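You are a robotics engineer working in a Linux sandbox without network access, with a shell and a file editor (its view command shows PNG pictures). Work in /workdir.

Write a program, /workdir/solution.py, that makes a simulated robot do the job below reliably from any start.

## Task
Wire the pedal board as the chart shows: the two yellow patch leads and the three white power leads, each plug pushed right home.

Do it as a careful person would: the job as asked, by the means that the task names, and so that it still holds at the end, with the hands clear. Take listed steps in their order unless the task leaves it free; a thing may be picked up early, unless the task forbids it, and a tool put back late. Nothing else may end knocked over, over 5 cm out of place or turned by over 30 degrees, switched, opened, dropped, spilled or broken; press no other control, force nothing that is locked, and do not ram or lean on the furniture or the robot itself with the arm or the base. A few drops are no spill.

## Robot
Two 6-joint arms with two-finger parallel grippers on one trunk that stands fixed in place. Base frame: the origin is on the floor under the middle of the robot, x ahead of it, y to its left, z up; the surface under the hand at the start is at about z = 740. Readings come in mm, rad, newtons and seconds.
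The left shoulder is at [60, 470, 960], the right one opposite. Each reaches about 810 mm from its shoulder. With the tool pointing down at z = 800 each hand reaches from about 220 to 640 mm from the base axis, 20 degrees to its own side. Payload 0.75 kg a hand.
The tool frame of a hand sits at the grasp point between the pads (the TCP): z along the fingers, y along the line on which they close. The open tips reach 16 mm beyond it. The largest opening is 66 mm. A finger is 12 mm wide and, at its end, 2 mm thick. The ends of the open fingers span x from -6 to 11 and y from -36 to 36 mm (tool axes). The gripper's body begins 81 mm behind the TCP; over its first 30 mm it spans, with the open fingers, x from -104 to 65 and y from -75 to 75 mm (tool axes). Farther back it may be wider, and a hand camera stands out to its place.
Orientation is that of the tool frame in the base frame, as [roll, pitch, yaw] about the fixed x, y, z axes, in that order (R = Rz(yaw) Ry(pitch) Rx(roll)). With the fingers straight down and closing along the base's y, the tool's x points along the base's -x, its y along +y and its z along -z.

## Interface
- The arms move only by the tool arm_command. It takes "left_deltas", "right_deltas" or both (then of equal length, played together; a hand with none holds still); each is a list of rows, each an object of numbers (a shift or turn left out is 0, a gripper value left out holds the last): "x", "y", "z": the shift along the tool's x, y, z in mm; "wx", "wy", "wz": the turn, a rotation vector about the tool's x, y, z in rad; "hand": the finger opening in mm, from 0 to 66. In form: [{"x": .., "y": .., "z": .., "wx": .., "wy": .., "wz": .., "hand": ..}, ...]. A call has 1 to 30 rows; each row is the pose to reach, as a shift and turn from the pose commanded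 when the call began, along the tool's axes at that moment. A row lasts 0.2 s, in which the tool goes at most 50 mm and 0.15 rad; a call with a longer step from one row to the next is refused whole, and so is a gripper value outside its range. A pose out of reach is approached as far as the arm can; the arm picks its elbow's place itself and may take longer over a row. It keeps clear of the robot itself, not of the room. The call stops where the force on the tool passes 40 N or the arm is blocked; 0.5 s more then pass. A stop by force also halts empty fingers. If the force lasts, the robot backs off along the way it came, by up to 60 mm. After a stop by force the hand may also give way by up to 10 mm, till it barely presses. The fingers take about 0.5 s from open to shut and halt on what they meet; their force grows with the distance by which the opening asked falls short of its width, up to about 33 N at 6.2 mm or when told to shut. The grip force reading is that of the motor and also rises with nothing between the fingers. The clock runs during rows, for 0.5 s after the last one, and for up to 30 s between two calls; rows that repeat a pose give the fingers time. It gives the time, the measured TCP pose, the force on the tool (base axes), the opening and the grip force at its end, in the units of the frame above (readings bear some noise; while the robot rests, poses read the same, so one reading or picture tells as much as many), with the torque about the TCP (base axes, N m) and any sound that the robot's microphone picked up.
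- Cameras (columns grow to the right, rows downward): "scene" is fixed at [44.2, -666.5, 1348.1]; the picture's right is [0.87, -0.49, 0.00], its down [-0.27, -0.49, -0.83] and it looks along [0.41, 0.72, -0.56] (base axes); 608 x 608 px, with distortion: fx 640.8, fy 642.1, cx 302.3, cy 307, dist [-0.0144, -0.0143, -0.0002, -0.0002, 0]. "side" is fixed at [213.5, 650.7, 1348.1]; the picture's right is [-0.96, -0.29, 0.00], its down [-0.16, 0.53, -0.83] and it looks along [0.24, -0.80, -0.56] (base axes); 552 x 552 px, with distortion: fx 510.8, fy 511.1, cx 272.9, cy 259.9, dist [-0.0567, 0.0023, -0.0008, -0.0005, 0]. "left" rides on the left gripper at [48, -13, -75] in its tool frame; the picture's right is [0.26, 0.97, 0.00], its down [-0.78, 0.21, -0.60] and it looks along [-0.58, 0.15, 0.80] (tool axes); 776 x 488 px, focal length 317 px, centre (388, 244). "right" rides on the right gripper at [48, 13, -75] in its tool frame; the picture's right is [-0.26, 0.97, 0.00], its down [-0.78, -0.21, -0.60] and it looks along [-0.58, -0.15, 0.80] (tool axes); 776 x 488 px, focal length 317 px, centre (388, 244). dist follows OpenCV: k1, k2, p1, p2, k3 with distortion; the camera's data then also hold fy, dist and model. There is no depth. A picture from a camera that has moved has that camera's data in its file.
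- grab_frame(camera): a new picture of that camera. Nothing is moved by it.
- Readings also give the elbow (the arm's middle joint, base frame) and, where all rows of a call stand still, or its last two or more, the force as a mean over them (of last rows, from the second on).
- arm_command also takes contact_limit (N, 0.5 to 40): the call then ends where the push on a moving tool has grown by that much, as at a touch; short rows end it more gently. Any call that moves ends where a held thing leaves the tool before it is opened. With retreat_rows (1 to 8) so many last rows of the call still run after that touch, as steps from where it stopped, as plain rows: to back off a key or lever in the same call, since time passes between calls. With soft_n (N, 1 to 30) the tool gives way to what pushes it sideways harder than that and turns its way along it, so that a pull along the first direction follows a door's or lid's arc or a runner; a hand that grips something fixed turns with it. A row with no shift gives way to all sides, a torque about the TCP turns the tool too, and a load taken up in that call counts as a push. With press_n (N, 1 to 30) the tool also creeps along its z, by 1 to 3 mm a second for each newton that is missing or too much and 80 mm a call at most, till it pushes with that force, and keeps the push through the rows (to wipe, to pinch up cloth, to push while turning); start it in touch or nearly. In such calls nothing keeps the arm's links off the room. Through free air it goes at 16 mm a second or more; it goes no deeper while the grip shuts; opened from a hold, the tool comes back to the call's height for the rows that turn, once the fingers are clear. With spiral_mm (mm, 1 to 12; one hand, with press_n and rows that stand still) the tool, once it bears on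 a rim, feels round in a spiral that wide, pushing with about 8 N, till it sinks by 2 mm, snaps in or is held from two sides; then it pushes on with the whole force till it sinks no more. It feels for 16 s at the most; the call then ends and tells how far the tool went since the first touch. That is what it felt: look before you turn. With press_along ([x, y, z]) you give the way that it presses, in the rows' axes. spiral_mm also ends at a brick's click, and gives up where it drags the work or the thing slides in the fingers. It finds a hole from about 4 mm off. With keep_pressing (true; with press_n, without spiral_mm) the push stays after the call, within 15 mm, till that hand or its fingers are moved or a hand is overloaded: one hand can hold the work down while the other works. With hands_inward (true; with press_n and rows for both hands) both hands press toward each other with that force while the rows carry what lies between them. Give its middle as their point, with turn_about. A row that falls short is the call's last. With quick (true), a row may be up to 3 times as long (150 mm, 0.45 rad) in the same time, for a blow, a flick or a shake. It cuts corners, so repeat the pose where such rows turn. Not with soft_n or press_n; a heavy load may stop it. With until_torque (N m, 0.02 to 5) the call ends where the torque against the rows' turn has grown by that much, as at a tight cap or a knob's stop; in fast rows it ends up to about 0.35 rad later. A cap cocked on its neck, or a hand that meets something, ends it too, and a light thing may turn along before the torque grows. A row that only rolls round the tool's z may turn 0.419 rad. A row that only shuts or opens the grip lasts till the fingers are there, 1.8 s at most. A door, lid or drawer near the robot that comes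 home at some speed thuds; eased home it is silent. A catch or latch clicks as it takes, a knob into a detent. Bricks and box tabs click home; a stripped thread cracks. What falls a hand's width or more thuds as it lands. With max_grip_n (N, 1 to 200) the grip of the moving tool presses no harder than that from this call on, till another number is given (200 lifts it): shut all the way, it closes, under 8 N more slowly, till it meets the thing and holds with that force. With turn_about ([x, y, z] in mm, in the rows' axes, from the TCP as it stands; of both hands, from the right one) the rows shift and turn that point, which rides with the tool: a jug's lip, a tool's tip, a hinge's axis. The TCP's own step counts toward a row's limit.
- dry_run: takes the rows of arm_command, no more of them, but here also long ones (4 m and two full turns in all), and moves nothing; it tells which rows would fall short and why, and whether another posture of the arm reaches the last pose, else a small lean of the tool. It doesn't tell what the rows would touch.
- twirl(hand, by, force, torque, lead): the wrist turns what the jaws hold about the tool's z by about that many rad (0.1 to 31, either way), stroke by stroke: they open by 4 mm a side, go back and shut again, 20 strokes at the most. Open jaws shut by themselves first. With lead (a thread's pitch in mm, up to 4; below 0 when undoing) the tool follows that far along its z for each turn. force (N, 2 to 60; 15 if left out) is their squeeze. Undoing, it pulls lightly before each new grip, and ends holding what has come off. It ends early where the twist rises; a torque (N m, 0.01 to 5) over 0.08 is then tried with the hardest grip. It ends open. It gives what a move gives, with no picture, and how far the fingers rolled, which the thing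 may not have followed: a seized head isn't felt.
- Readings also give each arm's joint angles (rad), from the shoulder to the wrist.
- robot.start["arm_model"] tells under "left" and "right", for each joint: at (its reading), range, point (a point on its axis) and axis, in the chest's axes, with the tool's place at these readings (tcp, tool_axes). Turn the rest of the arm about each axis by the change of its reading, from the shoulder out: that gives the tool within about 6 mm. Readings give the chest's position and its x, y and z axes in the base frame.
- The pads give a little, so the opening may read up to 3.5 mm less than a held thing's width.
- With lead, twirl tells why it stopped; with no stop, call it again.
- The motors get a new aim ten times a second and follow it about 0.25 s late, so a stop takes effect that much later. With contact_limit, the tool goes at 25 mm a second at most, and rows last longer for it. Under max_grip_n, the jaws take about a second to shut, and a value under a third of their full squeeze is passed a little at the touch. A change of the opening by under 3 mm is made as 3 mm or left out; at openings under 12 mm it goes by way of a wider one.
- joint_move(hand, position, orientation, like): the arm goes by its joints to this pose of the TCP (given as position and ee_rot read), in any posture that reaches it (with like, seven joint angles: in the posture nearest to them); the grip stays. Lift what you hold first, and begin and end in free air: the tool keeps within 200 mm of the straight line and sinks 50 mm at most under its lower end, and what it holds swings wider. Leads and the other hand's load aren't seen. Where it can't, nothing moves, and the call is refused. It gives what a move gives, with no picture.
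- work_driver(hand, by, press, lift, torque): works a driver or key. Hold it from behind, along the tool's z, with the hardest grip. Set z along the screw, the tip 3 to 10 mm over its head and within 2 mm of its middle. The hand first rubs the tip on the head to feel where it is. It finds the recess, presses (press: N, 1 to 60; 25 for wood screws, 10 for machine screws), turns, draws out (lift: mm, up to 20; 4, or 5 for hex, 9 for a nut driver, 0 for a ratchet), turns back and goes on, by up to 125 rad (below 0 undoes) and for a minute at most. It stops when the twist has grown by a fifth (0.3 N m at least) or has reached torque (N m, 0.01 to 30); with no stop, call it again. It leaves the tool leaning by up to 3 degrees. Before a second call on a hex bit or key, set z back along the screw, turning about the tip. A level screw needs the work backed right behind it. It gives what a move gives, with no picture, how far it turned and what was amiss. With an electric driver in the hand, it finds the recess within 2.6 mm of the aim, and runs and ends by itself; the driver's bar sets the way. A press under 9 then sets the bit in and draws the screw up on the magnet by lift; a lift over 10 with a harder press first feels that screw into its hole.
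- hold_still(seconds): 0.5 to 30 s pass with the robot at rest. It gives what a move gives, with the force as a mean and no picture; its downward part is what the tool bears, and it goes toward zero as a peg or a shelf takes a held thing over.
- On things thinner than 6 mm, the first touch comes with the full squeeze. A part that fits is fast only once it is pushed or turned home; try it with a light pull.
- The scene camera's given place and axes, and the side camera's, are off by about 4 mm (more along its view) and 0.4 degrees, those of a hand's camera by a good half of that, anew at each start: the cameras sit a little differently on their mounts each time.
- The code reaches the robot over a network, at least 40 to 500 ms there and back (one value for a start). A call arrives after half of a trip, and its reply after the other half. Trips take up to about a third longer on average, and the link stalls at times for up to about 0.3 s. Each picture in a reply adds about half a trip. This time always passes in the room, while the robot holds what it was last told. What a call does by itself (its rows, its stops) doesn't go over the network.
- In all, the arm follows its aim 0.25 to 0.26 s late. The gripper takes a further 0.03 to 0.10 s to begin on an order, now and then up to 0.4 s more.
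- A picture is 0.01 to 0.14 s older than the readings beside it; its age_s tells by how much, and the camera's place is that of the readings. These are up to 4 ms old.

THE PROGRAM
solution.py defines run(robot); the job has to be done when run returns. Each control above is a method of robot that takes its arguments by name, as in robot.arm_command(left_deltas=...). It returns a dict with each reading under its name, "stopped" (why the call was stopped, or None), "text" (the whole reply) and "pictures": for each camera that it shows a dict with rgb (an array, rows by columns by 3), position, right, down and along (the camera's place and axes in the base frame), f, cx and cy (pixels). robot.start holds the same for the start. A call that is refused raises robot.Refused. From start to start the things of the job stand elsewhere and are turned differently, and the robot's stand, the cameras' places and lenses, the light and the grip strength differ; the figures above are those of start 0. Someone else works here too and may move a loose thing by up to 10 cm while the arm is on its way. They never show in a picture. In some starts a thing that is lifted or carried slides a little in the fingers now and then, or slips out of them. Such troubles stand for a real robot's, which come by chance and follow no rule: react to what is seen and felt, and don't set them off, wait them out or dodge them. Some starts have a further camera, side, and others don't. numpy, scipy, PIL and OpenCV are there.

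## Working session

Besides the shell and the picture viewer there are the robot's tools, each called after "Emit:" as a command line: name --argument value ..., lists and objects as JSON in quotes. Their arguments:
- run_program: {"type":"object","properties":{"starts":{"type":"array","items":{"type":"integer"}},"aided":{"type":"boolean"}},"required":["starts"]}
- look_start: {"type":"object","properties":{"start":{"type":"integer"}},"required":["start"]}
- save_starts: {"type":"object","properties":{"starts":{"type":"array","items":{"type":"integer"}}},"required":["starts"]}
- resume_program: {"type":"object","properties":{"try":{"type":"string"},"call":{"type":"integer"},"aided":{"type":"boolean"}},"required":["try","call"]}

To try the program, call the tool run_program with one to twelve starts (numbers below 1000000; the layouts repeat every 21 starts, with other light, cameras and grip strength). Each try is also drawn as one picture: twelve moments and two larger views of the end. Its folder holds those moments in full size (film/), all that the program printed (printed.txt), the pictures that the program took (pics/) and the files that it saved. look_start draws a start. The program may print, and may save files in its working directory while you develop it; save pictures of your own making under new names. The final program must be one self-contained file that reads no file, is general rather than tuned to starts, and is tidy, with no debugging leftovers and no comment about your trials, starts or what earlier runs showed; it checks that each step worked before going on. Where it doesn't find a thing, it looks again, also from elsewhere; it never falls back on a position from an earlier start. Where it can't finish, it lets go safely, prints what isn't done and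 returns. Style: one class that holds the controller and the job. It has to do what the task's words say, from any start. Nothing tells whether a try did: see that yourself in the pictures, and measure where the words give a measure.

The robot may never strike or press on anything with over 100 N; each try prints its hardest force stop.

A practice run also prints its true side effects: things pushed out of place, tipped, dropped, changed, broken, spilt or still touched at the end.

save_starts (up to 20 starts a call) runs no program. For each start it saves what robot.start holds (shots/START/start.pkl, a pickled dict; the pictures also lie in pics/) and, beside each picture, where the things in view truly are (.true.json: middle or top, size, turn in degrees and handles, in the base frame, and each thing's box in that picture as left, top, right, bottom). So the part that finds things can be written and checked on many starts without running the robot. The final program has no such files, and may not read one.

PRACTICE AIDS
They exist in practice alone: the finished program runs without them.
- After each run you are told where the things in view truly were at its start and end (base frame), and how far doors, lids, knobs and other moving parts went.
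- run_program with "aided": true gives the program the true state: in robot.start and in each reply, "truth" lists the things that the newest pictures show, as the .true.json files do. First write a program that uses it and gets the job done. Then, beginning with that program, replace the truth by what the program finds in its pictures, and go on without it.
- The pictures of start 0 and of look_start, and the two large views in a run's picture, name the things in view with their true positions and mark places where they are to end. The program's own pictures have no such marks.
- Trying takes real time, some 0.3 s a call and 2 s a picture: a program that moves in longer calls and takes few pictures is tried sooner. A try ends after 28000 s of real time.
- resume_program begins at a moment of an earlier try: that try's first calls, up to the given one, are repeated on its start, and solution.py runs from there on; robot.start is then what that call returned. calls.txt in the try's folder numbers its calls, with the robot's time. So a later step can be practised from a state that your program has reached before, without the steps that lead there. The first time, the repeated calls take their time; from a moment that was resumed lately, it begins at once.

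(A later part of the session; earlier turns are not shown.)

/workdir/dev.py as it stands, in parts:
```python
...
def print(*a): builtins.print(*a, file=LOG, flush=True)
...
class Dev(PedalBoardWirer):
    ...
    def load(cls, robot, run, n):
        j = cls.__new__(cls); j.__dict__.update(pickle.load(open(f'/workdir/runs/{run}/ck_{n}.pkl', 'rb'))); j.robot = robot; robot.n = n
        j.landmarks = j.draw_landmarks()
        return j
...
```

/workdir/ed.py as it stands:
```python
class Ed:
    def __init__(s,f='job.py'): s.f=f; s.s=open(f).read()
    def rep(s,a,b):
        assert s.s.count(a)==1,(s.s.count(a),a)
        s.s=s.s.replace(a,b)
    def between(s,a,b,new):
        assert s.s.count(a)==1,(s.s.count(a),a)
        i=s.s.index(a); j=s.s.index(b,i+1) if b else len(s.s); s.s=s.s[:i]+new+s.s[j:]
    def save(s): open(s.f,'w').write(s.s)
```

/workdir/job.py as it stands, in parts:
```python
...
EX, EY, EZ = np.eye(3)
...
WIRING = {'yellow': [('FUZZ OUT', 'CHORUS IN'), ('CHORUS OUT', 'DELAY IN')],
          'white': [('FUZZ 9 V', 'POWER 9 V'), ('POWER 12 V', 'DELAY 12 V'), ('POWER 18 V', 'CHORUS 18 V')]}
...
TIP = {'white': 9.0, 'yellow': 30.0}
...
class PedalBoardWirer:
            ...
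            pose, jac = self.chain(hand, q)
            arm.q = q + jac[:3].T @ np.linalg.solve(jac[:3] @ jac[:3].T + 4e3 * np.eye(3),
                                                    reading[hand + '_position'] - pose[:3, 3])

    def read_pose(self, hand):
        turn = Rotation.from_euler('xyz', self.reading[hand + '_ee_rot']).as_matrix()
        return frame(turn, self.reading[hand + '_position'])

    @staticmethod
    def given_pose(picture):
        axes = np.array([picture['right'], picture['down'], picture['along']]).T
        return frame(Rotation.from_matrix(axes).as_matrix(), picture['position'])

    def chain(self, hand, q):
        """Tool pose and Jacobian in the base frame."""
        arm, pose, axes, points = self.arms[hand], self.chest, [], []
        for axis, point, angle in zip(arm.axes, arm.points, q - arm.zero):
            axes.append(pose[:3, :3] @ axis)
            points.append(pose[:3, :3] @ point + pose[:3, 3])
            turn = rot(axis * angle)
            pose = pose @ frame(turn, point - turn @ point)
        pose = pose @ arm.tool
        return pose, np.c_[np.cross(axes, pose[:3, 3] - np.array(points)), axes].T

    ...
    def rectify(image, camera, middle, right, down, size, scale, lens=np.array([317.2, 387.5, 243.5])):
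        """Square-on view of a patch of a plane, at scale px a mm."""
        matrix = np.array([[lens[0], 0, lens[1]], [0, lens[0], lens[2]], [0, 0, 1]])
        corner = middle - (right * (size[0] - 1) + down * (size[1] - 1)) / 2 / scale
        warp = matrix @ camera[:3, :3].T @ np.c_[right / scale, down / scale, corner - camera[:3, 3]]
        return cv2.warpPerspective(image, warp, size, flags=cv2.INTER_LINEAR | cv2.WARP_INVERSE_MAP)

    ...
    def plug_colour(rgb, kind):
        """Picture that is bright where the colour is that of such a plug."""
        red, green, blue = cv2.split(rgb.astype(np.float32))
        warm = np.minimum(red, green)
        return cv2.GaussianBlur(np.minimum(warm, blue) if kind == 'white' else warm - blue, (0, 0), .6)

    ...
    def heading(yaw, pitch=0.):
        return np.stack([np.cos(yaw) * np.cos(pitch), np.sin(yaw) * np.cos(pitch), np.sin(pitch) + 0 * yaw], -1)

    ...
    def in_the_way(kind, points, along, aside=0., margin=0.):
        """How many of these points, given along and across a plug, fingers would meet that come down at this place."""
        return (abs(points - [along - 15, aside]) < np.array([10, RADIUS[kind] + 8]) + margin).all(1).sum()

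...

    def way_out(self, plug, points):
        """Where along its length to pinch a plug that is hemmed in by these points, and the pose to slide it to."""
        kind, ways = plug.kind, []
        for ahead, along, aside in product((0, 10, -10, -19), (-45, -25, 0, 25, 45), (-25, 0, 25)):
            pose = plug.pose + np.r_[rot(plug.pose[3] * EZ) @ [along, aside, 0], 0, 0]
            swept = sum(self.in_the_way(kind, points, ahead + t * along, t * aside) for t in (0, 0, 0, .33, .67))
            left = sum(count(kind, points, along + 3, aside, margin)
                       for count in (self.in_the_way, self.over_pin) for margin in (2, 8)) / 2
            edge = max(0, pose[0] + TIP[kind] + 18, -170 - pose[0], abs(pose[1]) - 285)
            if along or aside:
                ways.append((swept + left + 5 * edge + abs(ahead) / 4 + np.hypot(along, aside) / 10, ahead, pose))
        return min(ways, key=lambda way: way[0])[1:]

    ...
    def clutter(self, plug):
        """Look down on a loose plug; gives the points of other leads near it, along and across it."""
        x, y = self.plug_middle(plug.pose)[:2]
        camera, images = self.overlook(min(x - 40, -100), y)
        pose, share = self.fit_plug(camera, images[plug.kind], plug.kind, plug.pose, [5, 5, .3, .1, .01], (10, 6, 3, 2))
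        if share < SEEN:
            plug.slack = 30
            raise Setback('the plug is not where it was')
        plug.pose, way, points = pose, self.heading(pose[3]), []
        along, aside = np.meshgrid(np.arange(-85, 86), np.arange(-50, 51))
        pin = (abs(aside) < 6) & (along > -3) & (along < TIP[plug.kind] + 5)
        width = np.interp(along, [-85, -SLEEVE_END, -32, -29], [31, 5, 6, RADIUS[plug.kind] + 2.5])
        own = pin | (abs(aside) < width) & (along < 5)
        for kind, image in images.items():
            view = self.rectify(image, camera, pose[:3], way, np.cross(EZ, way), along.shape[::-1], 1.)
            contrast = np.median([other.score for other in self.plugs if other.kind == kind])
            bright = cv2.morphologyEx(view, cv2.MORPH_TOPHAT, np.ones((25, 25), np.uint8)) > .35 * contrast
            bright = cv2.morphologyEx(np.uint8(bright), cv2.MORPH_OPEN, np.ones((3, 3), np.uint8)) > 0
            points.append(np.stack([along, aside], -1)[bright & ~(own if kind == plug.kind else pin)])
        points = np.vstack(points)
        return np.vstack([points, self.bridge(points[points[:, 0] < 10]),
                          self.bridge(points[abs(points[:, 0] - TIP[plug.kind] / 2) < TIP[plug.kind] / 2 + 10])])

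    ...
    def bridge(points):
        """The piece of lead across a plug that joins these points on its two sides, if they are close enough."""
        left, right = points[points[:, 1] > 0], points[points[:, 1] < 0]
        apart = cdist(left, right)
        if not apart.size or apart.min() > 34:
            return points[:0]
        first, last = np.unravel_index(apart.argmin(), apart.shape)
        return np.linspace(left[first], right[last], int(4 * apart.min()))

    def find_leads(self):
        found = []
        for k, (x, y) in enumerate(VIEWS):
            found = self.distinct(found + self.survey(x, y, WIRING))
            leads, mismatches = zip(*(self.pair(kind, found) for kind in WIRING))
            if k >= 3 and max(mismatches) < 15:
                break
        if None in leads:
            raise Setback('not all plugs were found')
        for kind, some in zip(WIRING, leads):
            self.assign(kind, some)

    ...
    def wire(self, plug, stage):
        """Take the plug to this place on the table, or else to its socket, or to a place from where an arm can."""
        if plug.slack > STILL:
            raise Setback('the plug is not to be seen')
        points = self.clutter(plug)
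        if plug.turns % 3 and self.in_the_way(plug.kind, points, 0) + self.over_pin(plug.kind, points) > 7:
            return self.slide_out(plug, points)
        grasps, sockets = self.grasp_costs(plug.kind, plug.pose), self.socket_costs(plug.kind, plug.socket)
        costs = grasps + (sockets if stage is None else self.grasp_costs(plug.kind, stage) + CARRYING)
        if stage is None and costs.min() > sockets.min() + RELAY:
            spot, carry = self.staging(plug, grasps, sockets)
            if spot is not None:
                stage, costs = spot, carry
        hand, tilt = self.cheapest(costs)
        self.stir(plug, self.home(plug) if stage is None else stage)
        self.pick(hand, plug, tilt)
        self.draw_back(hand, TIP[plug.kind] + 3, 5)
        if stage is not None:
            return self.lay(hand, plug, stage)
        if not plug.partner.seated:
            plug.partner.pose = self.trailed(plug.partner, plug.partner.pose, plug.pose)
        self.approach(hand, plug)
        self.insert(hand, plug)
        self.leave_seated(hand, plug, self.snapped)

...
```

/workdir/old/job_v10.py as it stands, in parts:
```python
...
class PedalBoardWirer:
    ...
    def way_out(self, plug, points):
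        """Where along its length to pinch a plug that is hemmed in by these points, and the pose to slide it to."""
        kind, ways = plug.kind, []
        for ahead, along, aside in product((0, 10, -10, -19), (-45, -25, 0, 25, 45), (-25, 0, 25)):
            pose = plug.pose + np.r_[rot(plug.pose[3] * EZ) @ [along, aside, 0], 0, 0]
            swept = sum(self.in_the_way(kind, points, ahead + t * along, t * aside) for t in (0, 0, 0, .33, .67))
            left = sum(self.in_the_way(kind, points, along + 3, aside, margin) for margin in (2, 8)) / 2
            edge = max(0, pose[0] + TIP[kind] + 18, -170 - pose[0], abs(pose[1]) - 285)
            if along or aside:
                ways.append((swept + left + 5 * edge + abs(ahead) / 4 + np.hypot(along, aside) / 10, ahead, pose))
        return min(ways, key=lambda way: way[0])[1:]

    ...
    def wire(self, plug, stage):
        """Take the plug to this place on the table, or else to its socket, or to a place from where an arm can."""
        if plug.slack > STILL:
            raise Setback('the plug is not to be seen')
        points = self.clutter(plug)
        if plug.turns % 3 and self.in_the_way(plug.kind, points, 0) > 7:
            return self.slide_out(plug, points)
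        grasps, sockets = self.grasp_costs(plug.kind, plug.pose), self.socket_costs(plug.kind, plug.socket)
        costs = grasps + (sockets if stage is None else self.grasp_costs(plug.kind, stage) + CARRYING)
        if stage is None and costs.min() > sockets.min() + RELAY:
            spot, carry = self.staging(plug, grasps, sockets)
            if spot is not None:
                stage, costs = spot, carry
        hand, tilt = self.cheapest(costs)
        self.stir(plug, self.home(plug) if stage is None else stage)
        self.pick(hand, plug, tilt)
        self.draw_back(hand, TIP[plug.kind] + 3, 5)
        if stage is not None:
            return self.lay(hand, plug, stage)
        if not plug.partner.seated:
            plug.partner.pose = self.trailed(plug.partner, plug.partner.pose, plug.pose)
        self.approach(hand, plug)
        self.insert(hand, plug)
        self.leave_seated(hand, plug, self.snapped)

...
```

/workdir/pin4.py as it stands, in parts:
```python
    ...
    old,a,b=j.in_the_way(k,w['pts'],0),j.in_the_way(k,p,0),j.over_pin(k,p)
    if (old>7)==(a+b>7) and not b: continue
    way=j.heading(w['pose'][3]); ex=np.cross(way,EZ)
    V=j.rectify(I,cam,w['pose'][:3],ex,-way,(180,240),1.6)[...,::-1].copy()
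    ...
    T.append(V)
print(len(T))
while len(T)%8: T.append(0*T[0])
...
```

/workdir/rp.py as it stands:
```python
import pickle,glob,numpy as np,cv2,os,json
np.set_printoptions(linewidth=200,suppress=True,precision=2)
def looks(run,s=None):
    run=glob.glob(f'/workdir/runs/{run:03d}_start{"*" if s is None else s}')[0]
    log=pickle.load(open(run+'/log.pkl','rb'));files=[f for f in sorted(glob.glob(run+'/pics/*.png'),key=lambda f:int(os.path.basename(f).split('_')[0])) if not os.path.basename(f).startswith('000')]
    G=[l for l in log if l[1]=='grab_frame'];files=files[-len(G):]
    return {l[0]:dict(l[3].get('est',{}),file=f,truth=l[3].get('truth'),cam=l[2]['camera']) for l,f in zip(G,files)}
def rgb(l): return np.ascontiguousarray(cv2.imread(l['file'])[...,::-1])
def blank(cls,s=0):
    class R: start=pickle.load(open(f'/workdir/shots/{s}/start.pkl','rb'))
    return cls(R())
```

View /workdir/tmp/m.png

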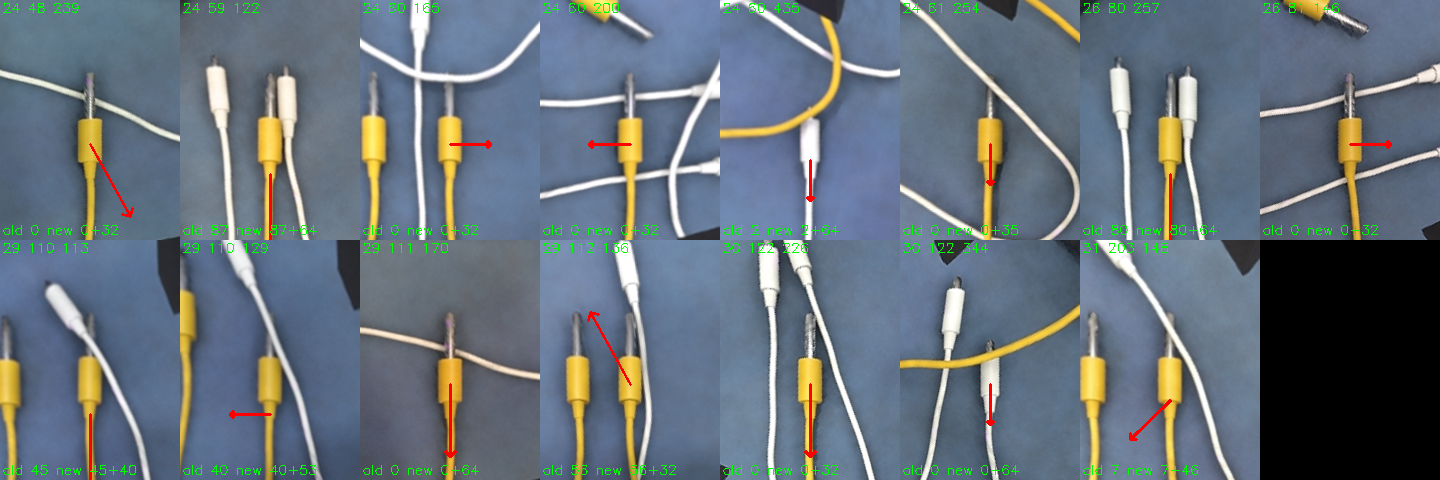

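```bash
cd /workdir && cat > pin5.py <<'E'
from rp import *
from job import *
W=pickle.load(open('tmp/wires.pkl','rb'))
j=blank(PedalBoardWirer); R=[]
cam,I,p,pts=pickle.load(open('tmp/p203.pkl','rb'))
W.append(dict(run=31,s=203,n=148,kind='yellow',pose=p.pose,pts=pts,look=dict(camera=cam,file='runs/031_start203/pics/148_left.png'),scores=dict(white=180,yellow=178)))
for w in W:
    if w['kind']!='yellow': continue
    I=rgb(w['look']); cam=w['look']['camera']; way=j.heading(w['pose'][3])
    v=j.rectify(j.plug_colour(I,'white'),cam,w['pose'][:3],way,np.cross(EZ,way),(171,101),1.)
    t=cv2.morphologyEx(v,cv2.MORPH_TOPHAT,np.ones((25,25),np.uint8))/w['scores']['white']
    a=t[50-3:50+4,85+0:85+27]
    R.append((a.max(1).min(),a.max(),w['run'],w['s'],w['n']))
R.sort(reverse=True)
for r in R[:22]: print('%.2f %.2f'%r[:2],*r[2:])
print(np.percentile([r[0] for r in R],[10,50,90]))
print([(round(float(r[0]),2),r[2:]) for r in R if r[2:] in [(24,48,239),(24,60,200),(26,81,146),(29,111,170),(30,122,226),(24,59,122),(24,61,254),(24,60,165),(29,112,136)]])
E
python3 pin5.py
```

```text
1.06 1.11 29 110 113
0.90 0.95 31 203 148
0.89 0.91 24 60 165
0.81 1.03 24 61 254
0.80 0.96 29 110 129
0.38 0.85 24 60 200
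0.32 0.98 26 81 146
0.31 0.88 24 48 239
0.26 0.95 30 122 226
0.26 1.05 29 111 55
0.25 0.90 29 111 170
0.24 0.93 30 131 175
0.23 0.98 24 43 51
0.22 0.94 30 120 67
0.22 0.88 29 115 176
0.22 0.94 29 119 109
0.21 1.09 24 59 170
0.21 1.01 30 140 124
0.21 0.95 30 124 177
0.21 0.40 26 53 104
0.20 0.77 29 115 136
0.20 0.33 26 74 157
[0.1  0.13 0.2 ]
[(0.89, (24, 60, 165)), (0.81, (24, 61, 254)), (0.38, (24, 60, 200)), (0.32, (26, 81, 146)), (0.31, (24, 48, 239)), (0.26, (30, 122, 226)), (0.25, (29, 111, 170)), (0.17, (29, 112, 136)), (0.17, (24, 59, 122))]
```

```bash
cd /workdir && cp old/job_v10.py job.py && python3 - <<'E'
from ed import Ed
e=Ed('job.py')
e.rep('''    def way_out(self, plug, points):
''','''    @staticmethod
    def over_pin(kind, points, along=0., aside=0., margin=0.):
        """How many of these points lie over the pin of a plug at this place, which would pick their lead up."""
        half = TIP[kind] / 2 - 1
        return (abs(points - [along + half, aside]) < np.array([half, 2.5]) + margin).all(1).sum()

    def way_out(self, plug, points):
''')
e.rep('''            left = sum(self.in_the_way(kind, points, along + 3, aside, margin) for margin in (2, 8)) / 2
''','''            left = sum(count(kind, points, along + 3, aside, margin)
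                       for count in (self.in_the_way, self.over_pin) for margin in (2, 8)) / 2
''')
e.between('''        own = pin | (abs(aside) < width) & (along < 5)
''','''    def find_leads(self):''','''        own = (abs(aside) < width) & (along < 5)
        for kind, image in images.items():
            view = self.rectify(image, camera, pose[:3], way, np.cross(EZ, way), along.shape[::-1], 1.)
            view = cv2.morphologyEx(view, cv2.MORPH_TOPHAT, np.ones((25, 25), np.uint8))
            view /= np.median([other.score for other in self.plugs if other.kind == kind])
            bright = cv2.morphologyEx(np.uint8(view > .35), cv2.MORPH_OPEN, np.ones((3, 3), np.uint8)) > 0
            bright &= (~pin | (view > .65)) & ~(own & (kind == plug.kind))
            points.append(np.stack([along, aside], -1)[bright])
        return self.bridged(np.vstack(points))

    @staticmethod
    def bridged(points):
        """These points near a plug, and the piece of lead across its body that joins those on its two sides."""
        usable = points[(points[:, 0] < 0) | (abs(points[:, 1]) > 5)]
        left, right = usable[usable[:, 1] > 0], usable[usable[:, 1] < 0]
        apart = cdist(left, right)
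        if not apart.size or apart.min() > 34:
            return points
        first, last = np.unravel_index(apart.argmin(), apart.shape)
        bridge = np.linspace(left[first], right[last], int(4 * apart.min()))
        return np.r_[points, bridge[bridge[:, 0] < 0]]

''')
e.rep('''        if plug.turns % 3 and self.in_the_way(plug.kind, points, 0) > 7:
''','''        if plug.turns % 3 and self.in_the_way(plug.kind, points, 0) + self.over_pin(plug.kind, points) > 7:
''')
e.save()
E
sed -i "/if not len(w\['pts'\]): continue/d" pin4.py; python3 pin4.py
```

```text
176
```

View /workdir/tmp/m.png

```text
read_image /workdir/tmp/m.png failed: ret.returncode=1, ret.stderr=b'convert: the picture is 1440x5280 pixels; each side may be at most 4096\n'
```

```bash
cd /workdir && python3 - <<'E'
s=open('pin4.py').read()
s=s.replace("    if (old>7)==(a+b>7) and not b: continue\n","    S.append((k,int(b)))\n    if (old>7)==(a+b>7) and b<8: continue\n").replace("T=[]","T=[];S=[]").replace("print(len(T))","print(len(T)); T=T[-32:]\nfor k in WIRING: print(k,np.bincount([b for kk,b in S if kk==k]))")
open('pin4.py','w').write(s)
E
python3 pin4.py
```

```text
83
yellow [53 10 14 12 10  7  7  8  5  5  6  5  4  5  3  6  4  5  4  0  2  2  3  1  2  2  0  1  1  2  0  0  0  2  2  2  1  1  0  1  0  2  0  0  0  0  0  0  0  0  0  0  1  0  0  0  0  1]
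white [398  13   5   2   3   0   2   0   0   0   0   0   0   0   0   0   0   0   0   0   0   0   2]
```

View /workdir/tmp/m.png

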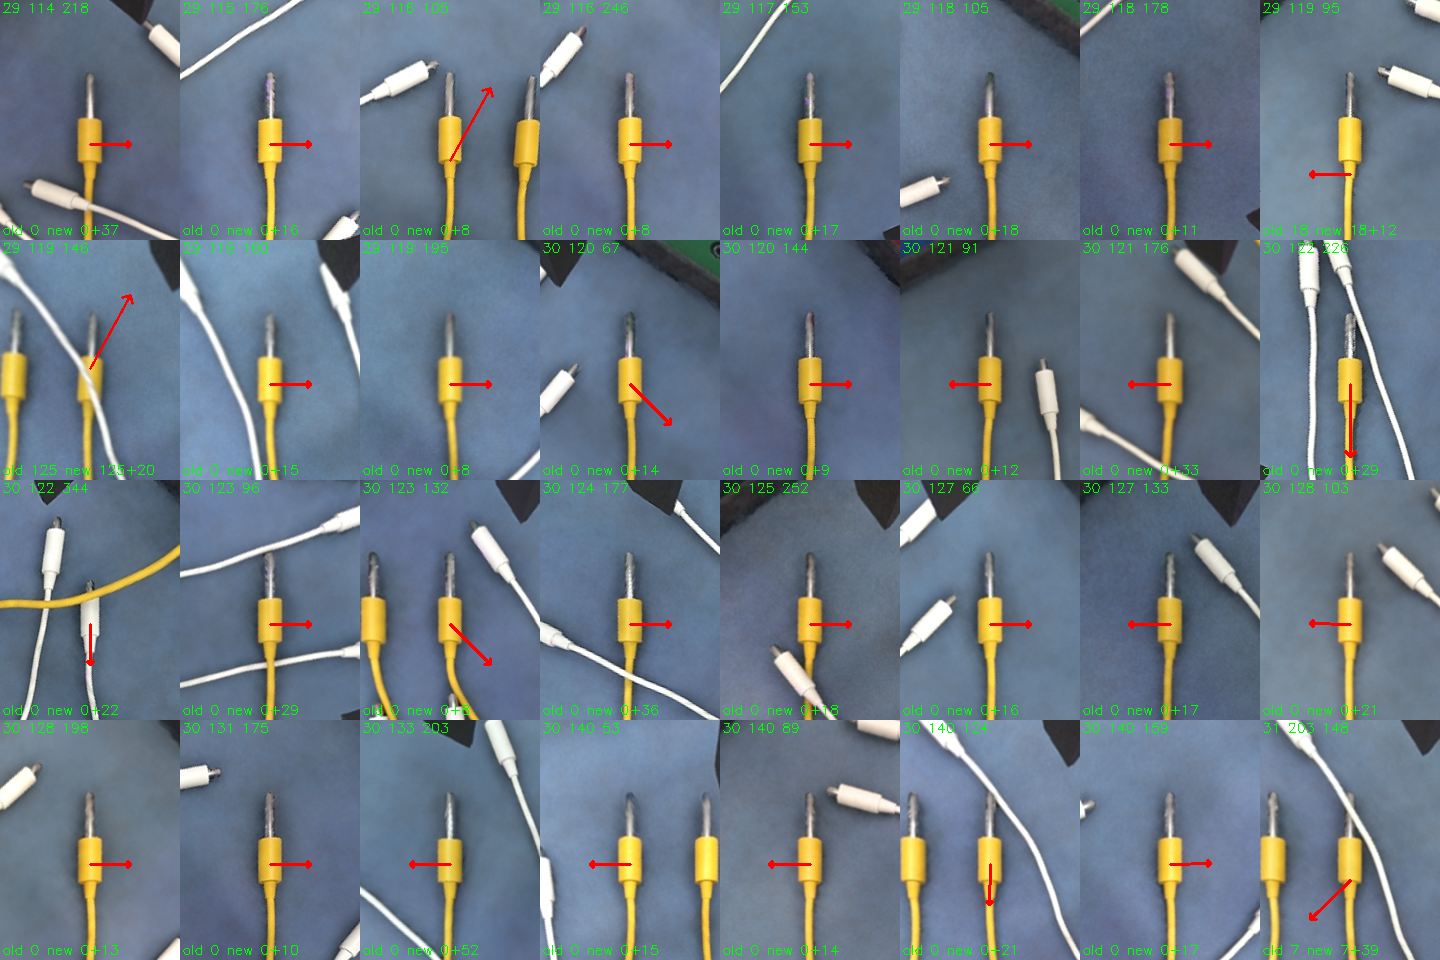

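```bash
cd /workdir && python3 - <<'E'
from ed import Ed
e=Ed('job.py')
e.rep('''        own = (abs(aside) < width) & (along < 5)
''','''        own = pin | (abs(aside) < width) & (along < 5)
''')
e.rep('''            bright &= (~pin | (view > .65)) & ~(own & (kind == plug.kind))
            points.append(np.stack([along, aside], -1)[bright])
''','''            bright &= ~(own if kind == plug.kind else pin)
            cover = pin & (along > 1) & (along < TIP[plug.kind] - 3) & (view > .6)
            if cover[abs(aside[:, 0]) < 4].any(1).all():
                bright |= cover
            points.append(np.stack([along, aside], -1)[bright])
''')
e.between('''        usable = points[''','''        apart = cdist(left, right)''','''        left, right = points[points[:, 1] > 0], points[points[:, 1] < 0]
''')
e.rep('''        """Look down on a loose plug; gives the points of other leads near it, along and across it."""
''','''        """Look down on a loose plug; gives the points of other leads near it, along and across it.

        The pin shines down its middle, so a lead over it is told by being bright across its whole width."""
''')
e.save()
E
python3 pin4.py
```

```text
7
yellow [186   0   0   0   0  11   0   0   0   0   0   0   0   0   0   0   0   0   0   0   0   0   0   0   0   0   0   0   0   0   0   0   0   0   0   0   0   0   1   0   1   1   0   0   1   0   1]
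white [423   0   0   0   0   0   0   0   0   0   0   0   0   0   0   0   0   0   2]
```

View /workdir/tmp/m.png

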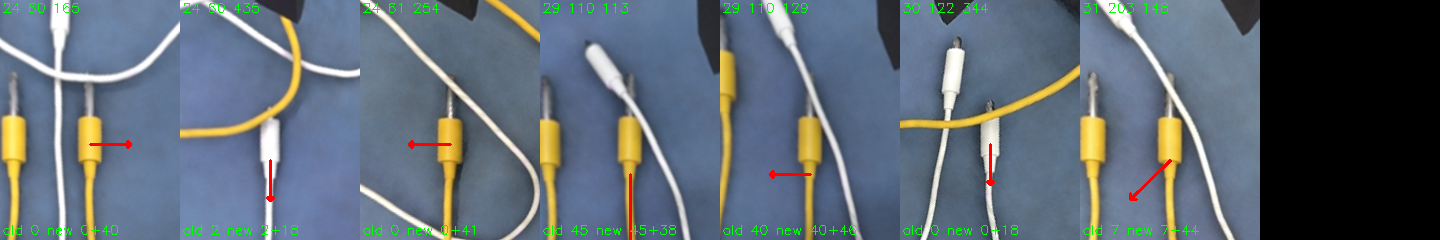

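```bash
cd /workdir && python3 - <<'E'
from ed import Ed
e=Ed('job.py')
e.rep("cover = pin & (along > 1) & (along","cover = pin & (along > 2) & (along")
e.save()
E
python3 pin4.py; grep -c "Setback: the plug is out of reach\|not to be seen" runs/02[1-9]_*/log.txt runs/030_*/log.txt | grep -v ":0"; cat runs/02[4-9]_*/log.txt runs/030_*/log.txt | grep "^Setback" | cut -c1-70 | sort | uniq -c | sort -rn; sed -n 1,60p exp.py | cut -c1-200
```

```text
7
yellow [197   0   0   0   0   0   0   0   0   0   0   0   0   0   0   0   0   0   0   0   0   0   0   0   0   0   0   0   0   0   0   0   0   0   0   0   0   0   1   1   1   0   0   1   0   0   1]
white [423   0   0   0   0   0   0   0   0   0   0   0   0   1   0   1]
runs/021_start14/log.txt:19
runs/021_start17/log.txt:15
runs/022_start13/log.txt:24
runs/022_start17/log.txt:24
runs/024_start53/log.txt:1
     46 Setback: it found no way there; nothing moved
     45 Setback: the plug sits badly in the fingers
     39 Setback: the arm did not get there
     13 Setback: the fingers do not hold the plug alone
     12 Setback: something is in the way of the fingers
     11 Setback: the plug is not where it was
      1 Setback: the plug is out of reach
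      1 Setback: the plug is held back
      1 Setback: the arm cannot follow
class Faulty(Dev):
    def plan_faults(self):
        self.rng = np.random.default_rng(int(abs(self.robot.start['left_position'][0] * 1e3 + self.robot.start['right_position'][1] * 7e3)))
        self.count = 0
        self.faults = {1: self.rng.choice(['board', 'lead', 'lead'])}
        for k in self.rng.choice(np.arange(2, 11), 3, replace=False):
            self.faults[int(k)] = self.rng.choice(['mid', 'mid', 'near', 'lead', 'slide', 'slide'])
        self.due = None
        print('faults', self.faults)
    def wire(self, plug, stage):
        self.count += 1; self.due = self.faults.get(self.count)
        return super().wire(plug, stage)
    def pinch(self, hand, plug, tilt, roll=0., ahead=0., leeway=7.):
        if self.due == 'lead' and not plug.partner.seated:
            self.due = None
            for _ in range(50):
                a = self.rng.uniform(0, 6.28); d = self.rng.uniform(50, 100) * np.array([np.cos(a), np.sin(a)])
                if -190 < plug.pose[0] + d[0] < -45 and abs(plug.pose[1] + d[1]) < 280: break
            others = [p for p in self.loose() if p is not plug and p is not plug.partner]
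            for p in (plug, plug.partner): p.pose = p.pose + np.r_[d, 0, 0, 0]
            print('! FAULT lead', self.robot.n, f(d))
        if self.due == 'board':
            self.due = None; before = self.board()
            d = np.array([self.rng.uniform(-60, 15), self.rng.uniform(-80, 80), 0, self.rng.uniform(-.08, .08)])
            self.state[:4] += d; change = inv(self.board()) @ before
            for p in self.loose(): p.pose = np.r_[(change @ np.r_[p.pose[:3], 1])[:3], p.pose[3] + np.arcsin(change[1, 0]), 0]
            print('! FAULT board', self.robot.n, f(d, 2))
        if self.due == 'slide':
            self.due = None; ahead += self.rng.choice([-7, -5, 5, 8]); print('! FAULT slide', self.robot.n, ahead)
        return super().pinch(hand, plug, tilt, roll, ahead, leeway)
    def drop(self, hand):
        print('! FAULT drop', self.due, self.robot.n, f(self.tool(hand)[:3, 3])); self.due = None
        self.grip(hand, 30, 4); self.grip(hand, 0, 4)
    def sweep(self, hand, goal, level, opening=None, stride=45.):
        if self.due == 'mid' and self.arms[hand].plug is not None:
            here = self.tool(hand); t = self.rng.uniform(.1, .9)
            mid = moved(here, twist(here, goal) * t); mid[2, 3] = self.rng.uniform(10, 45)
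            super().sweep(hand, mid, level, opening, stride); self.drop(hand)
        super().sweep(hand, goal, level, opening, stride)
    def settle(self, hand, goal, tolerance, tries):
        if self.due == 'near' and self.arms[hand].plug is not None: self.drop(hand)
        return super().settle(hand, goal, tolerance, tries)
def experiment(robot):
    j = Faulty(robot); j.plan_faults(); j.run()
```

```bash
cd /workdir && cp job.py old/job_v11.py && sed -i 's/n = self.in_the_way(plug.kind, pts, 0); print(.  clutter., self.robot.n, n)/n = self.in_the_way(plug.kind, pts, 0) + self.over_pin(plug.kind, pts); print("  clutter", self.robot.n, n, "pin", self.over_pin(plug.kind, pts))/' dev.py && grep -n "over_pin" dev.py | cut -c1-200; cat job.py dev.py > solution.py; awk 'length > 120 {print FILENAME": "FNR": "length}' job.py
```

```text
77:        pts = super().clutter(plug); n = self.in_the_way(plug.kind, pts, 0) + self.over_pin(plug.kind, pts); print("  clutter", self.robot.n, n, "pin", self.over_pin(plug.kind, pts))
```

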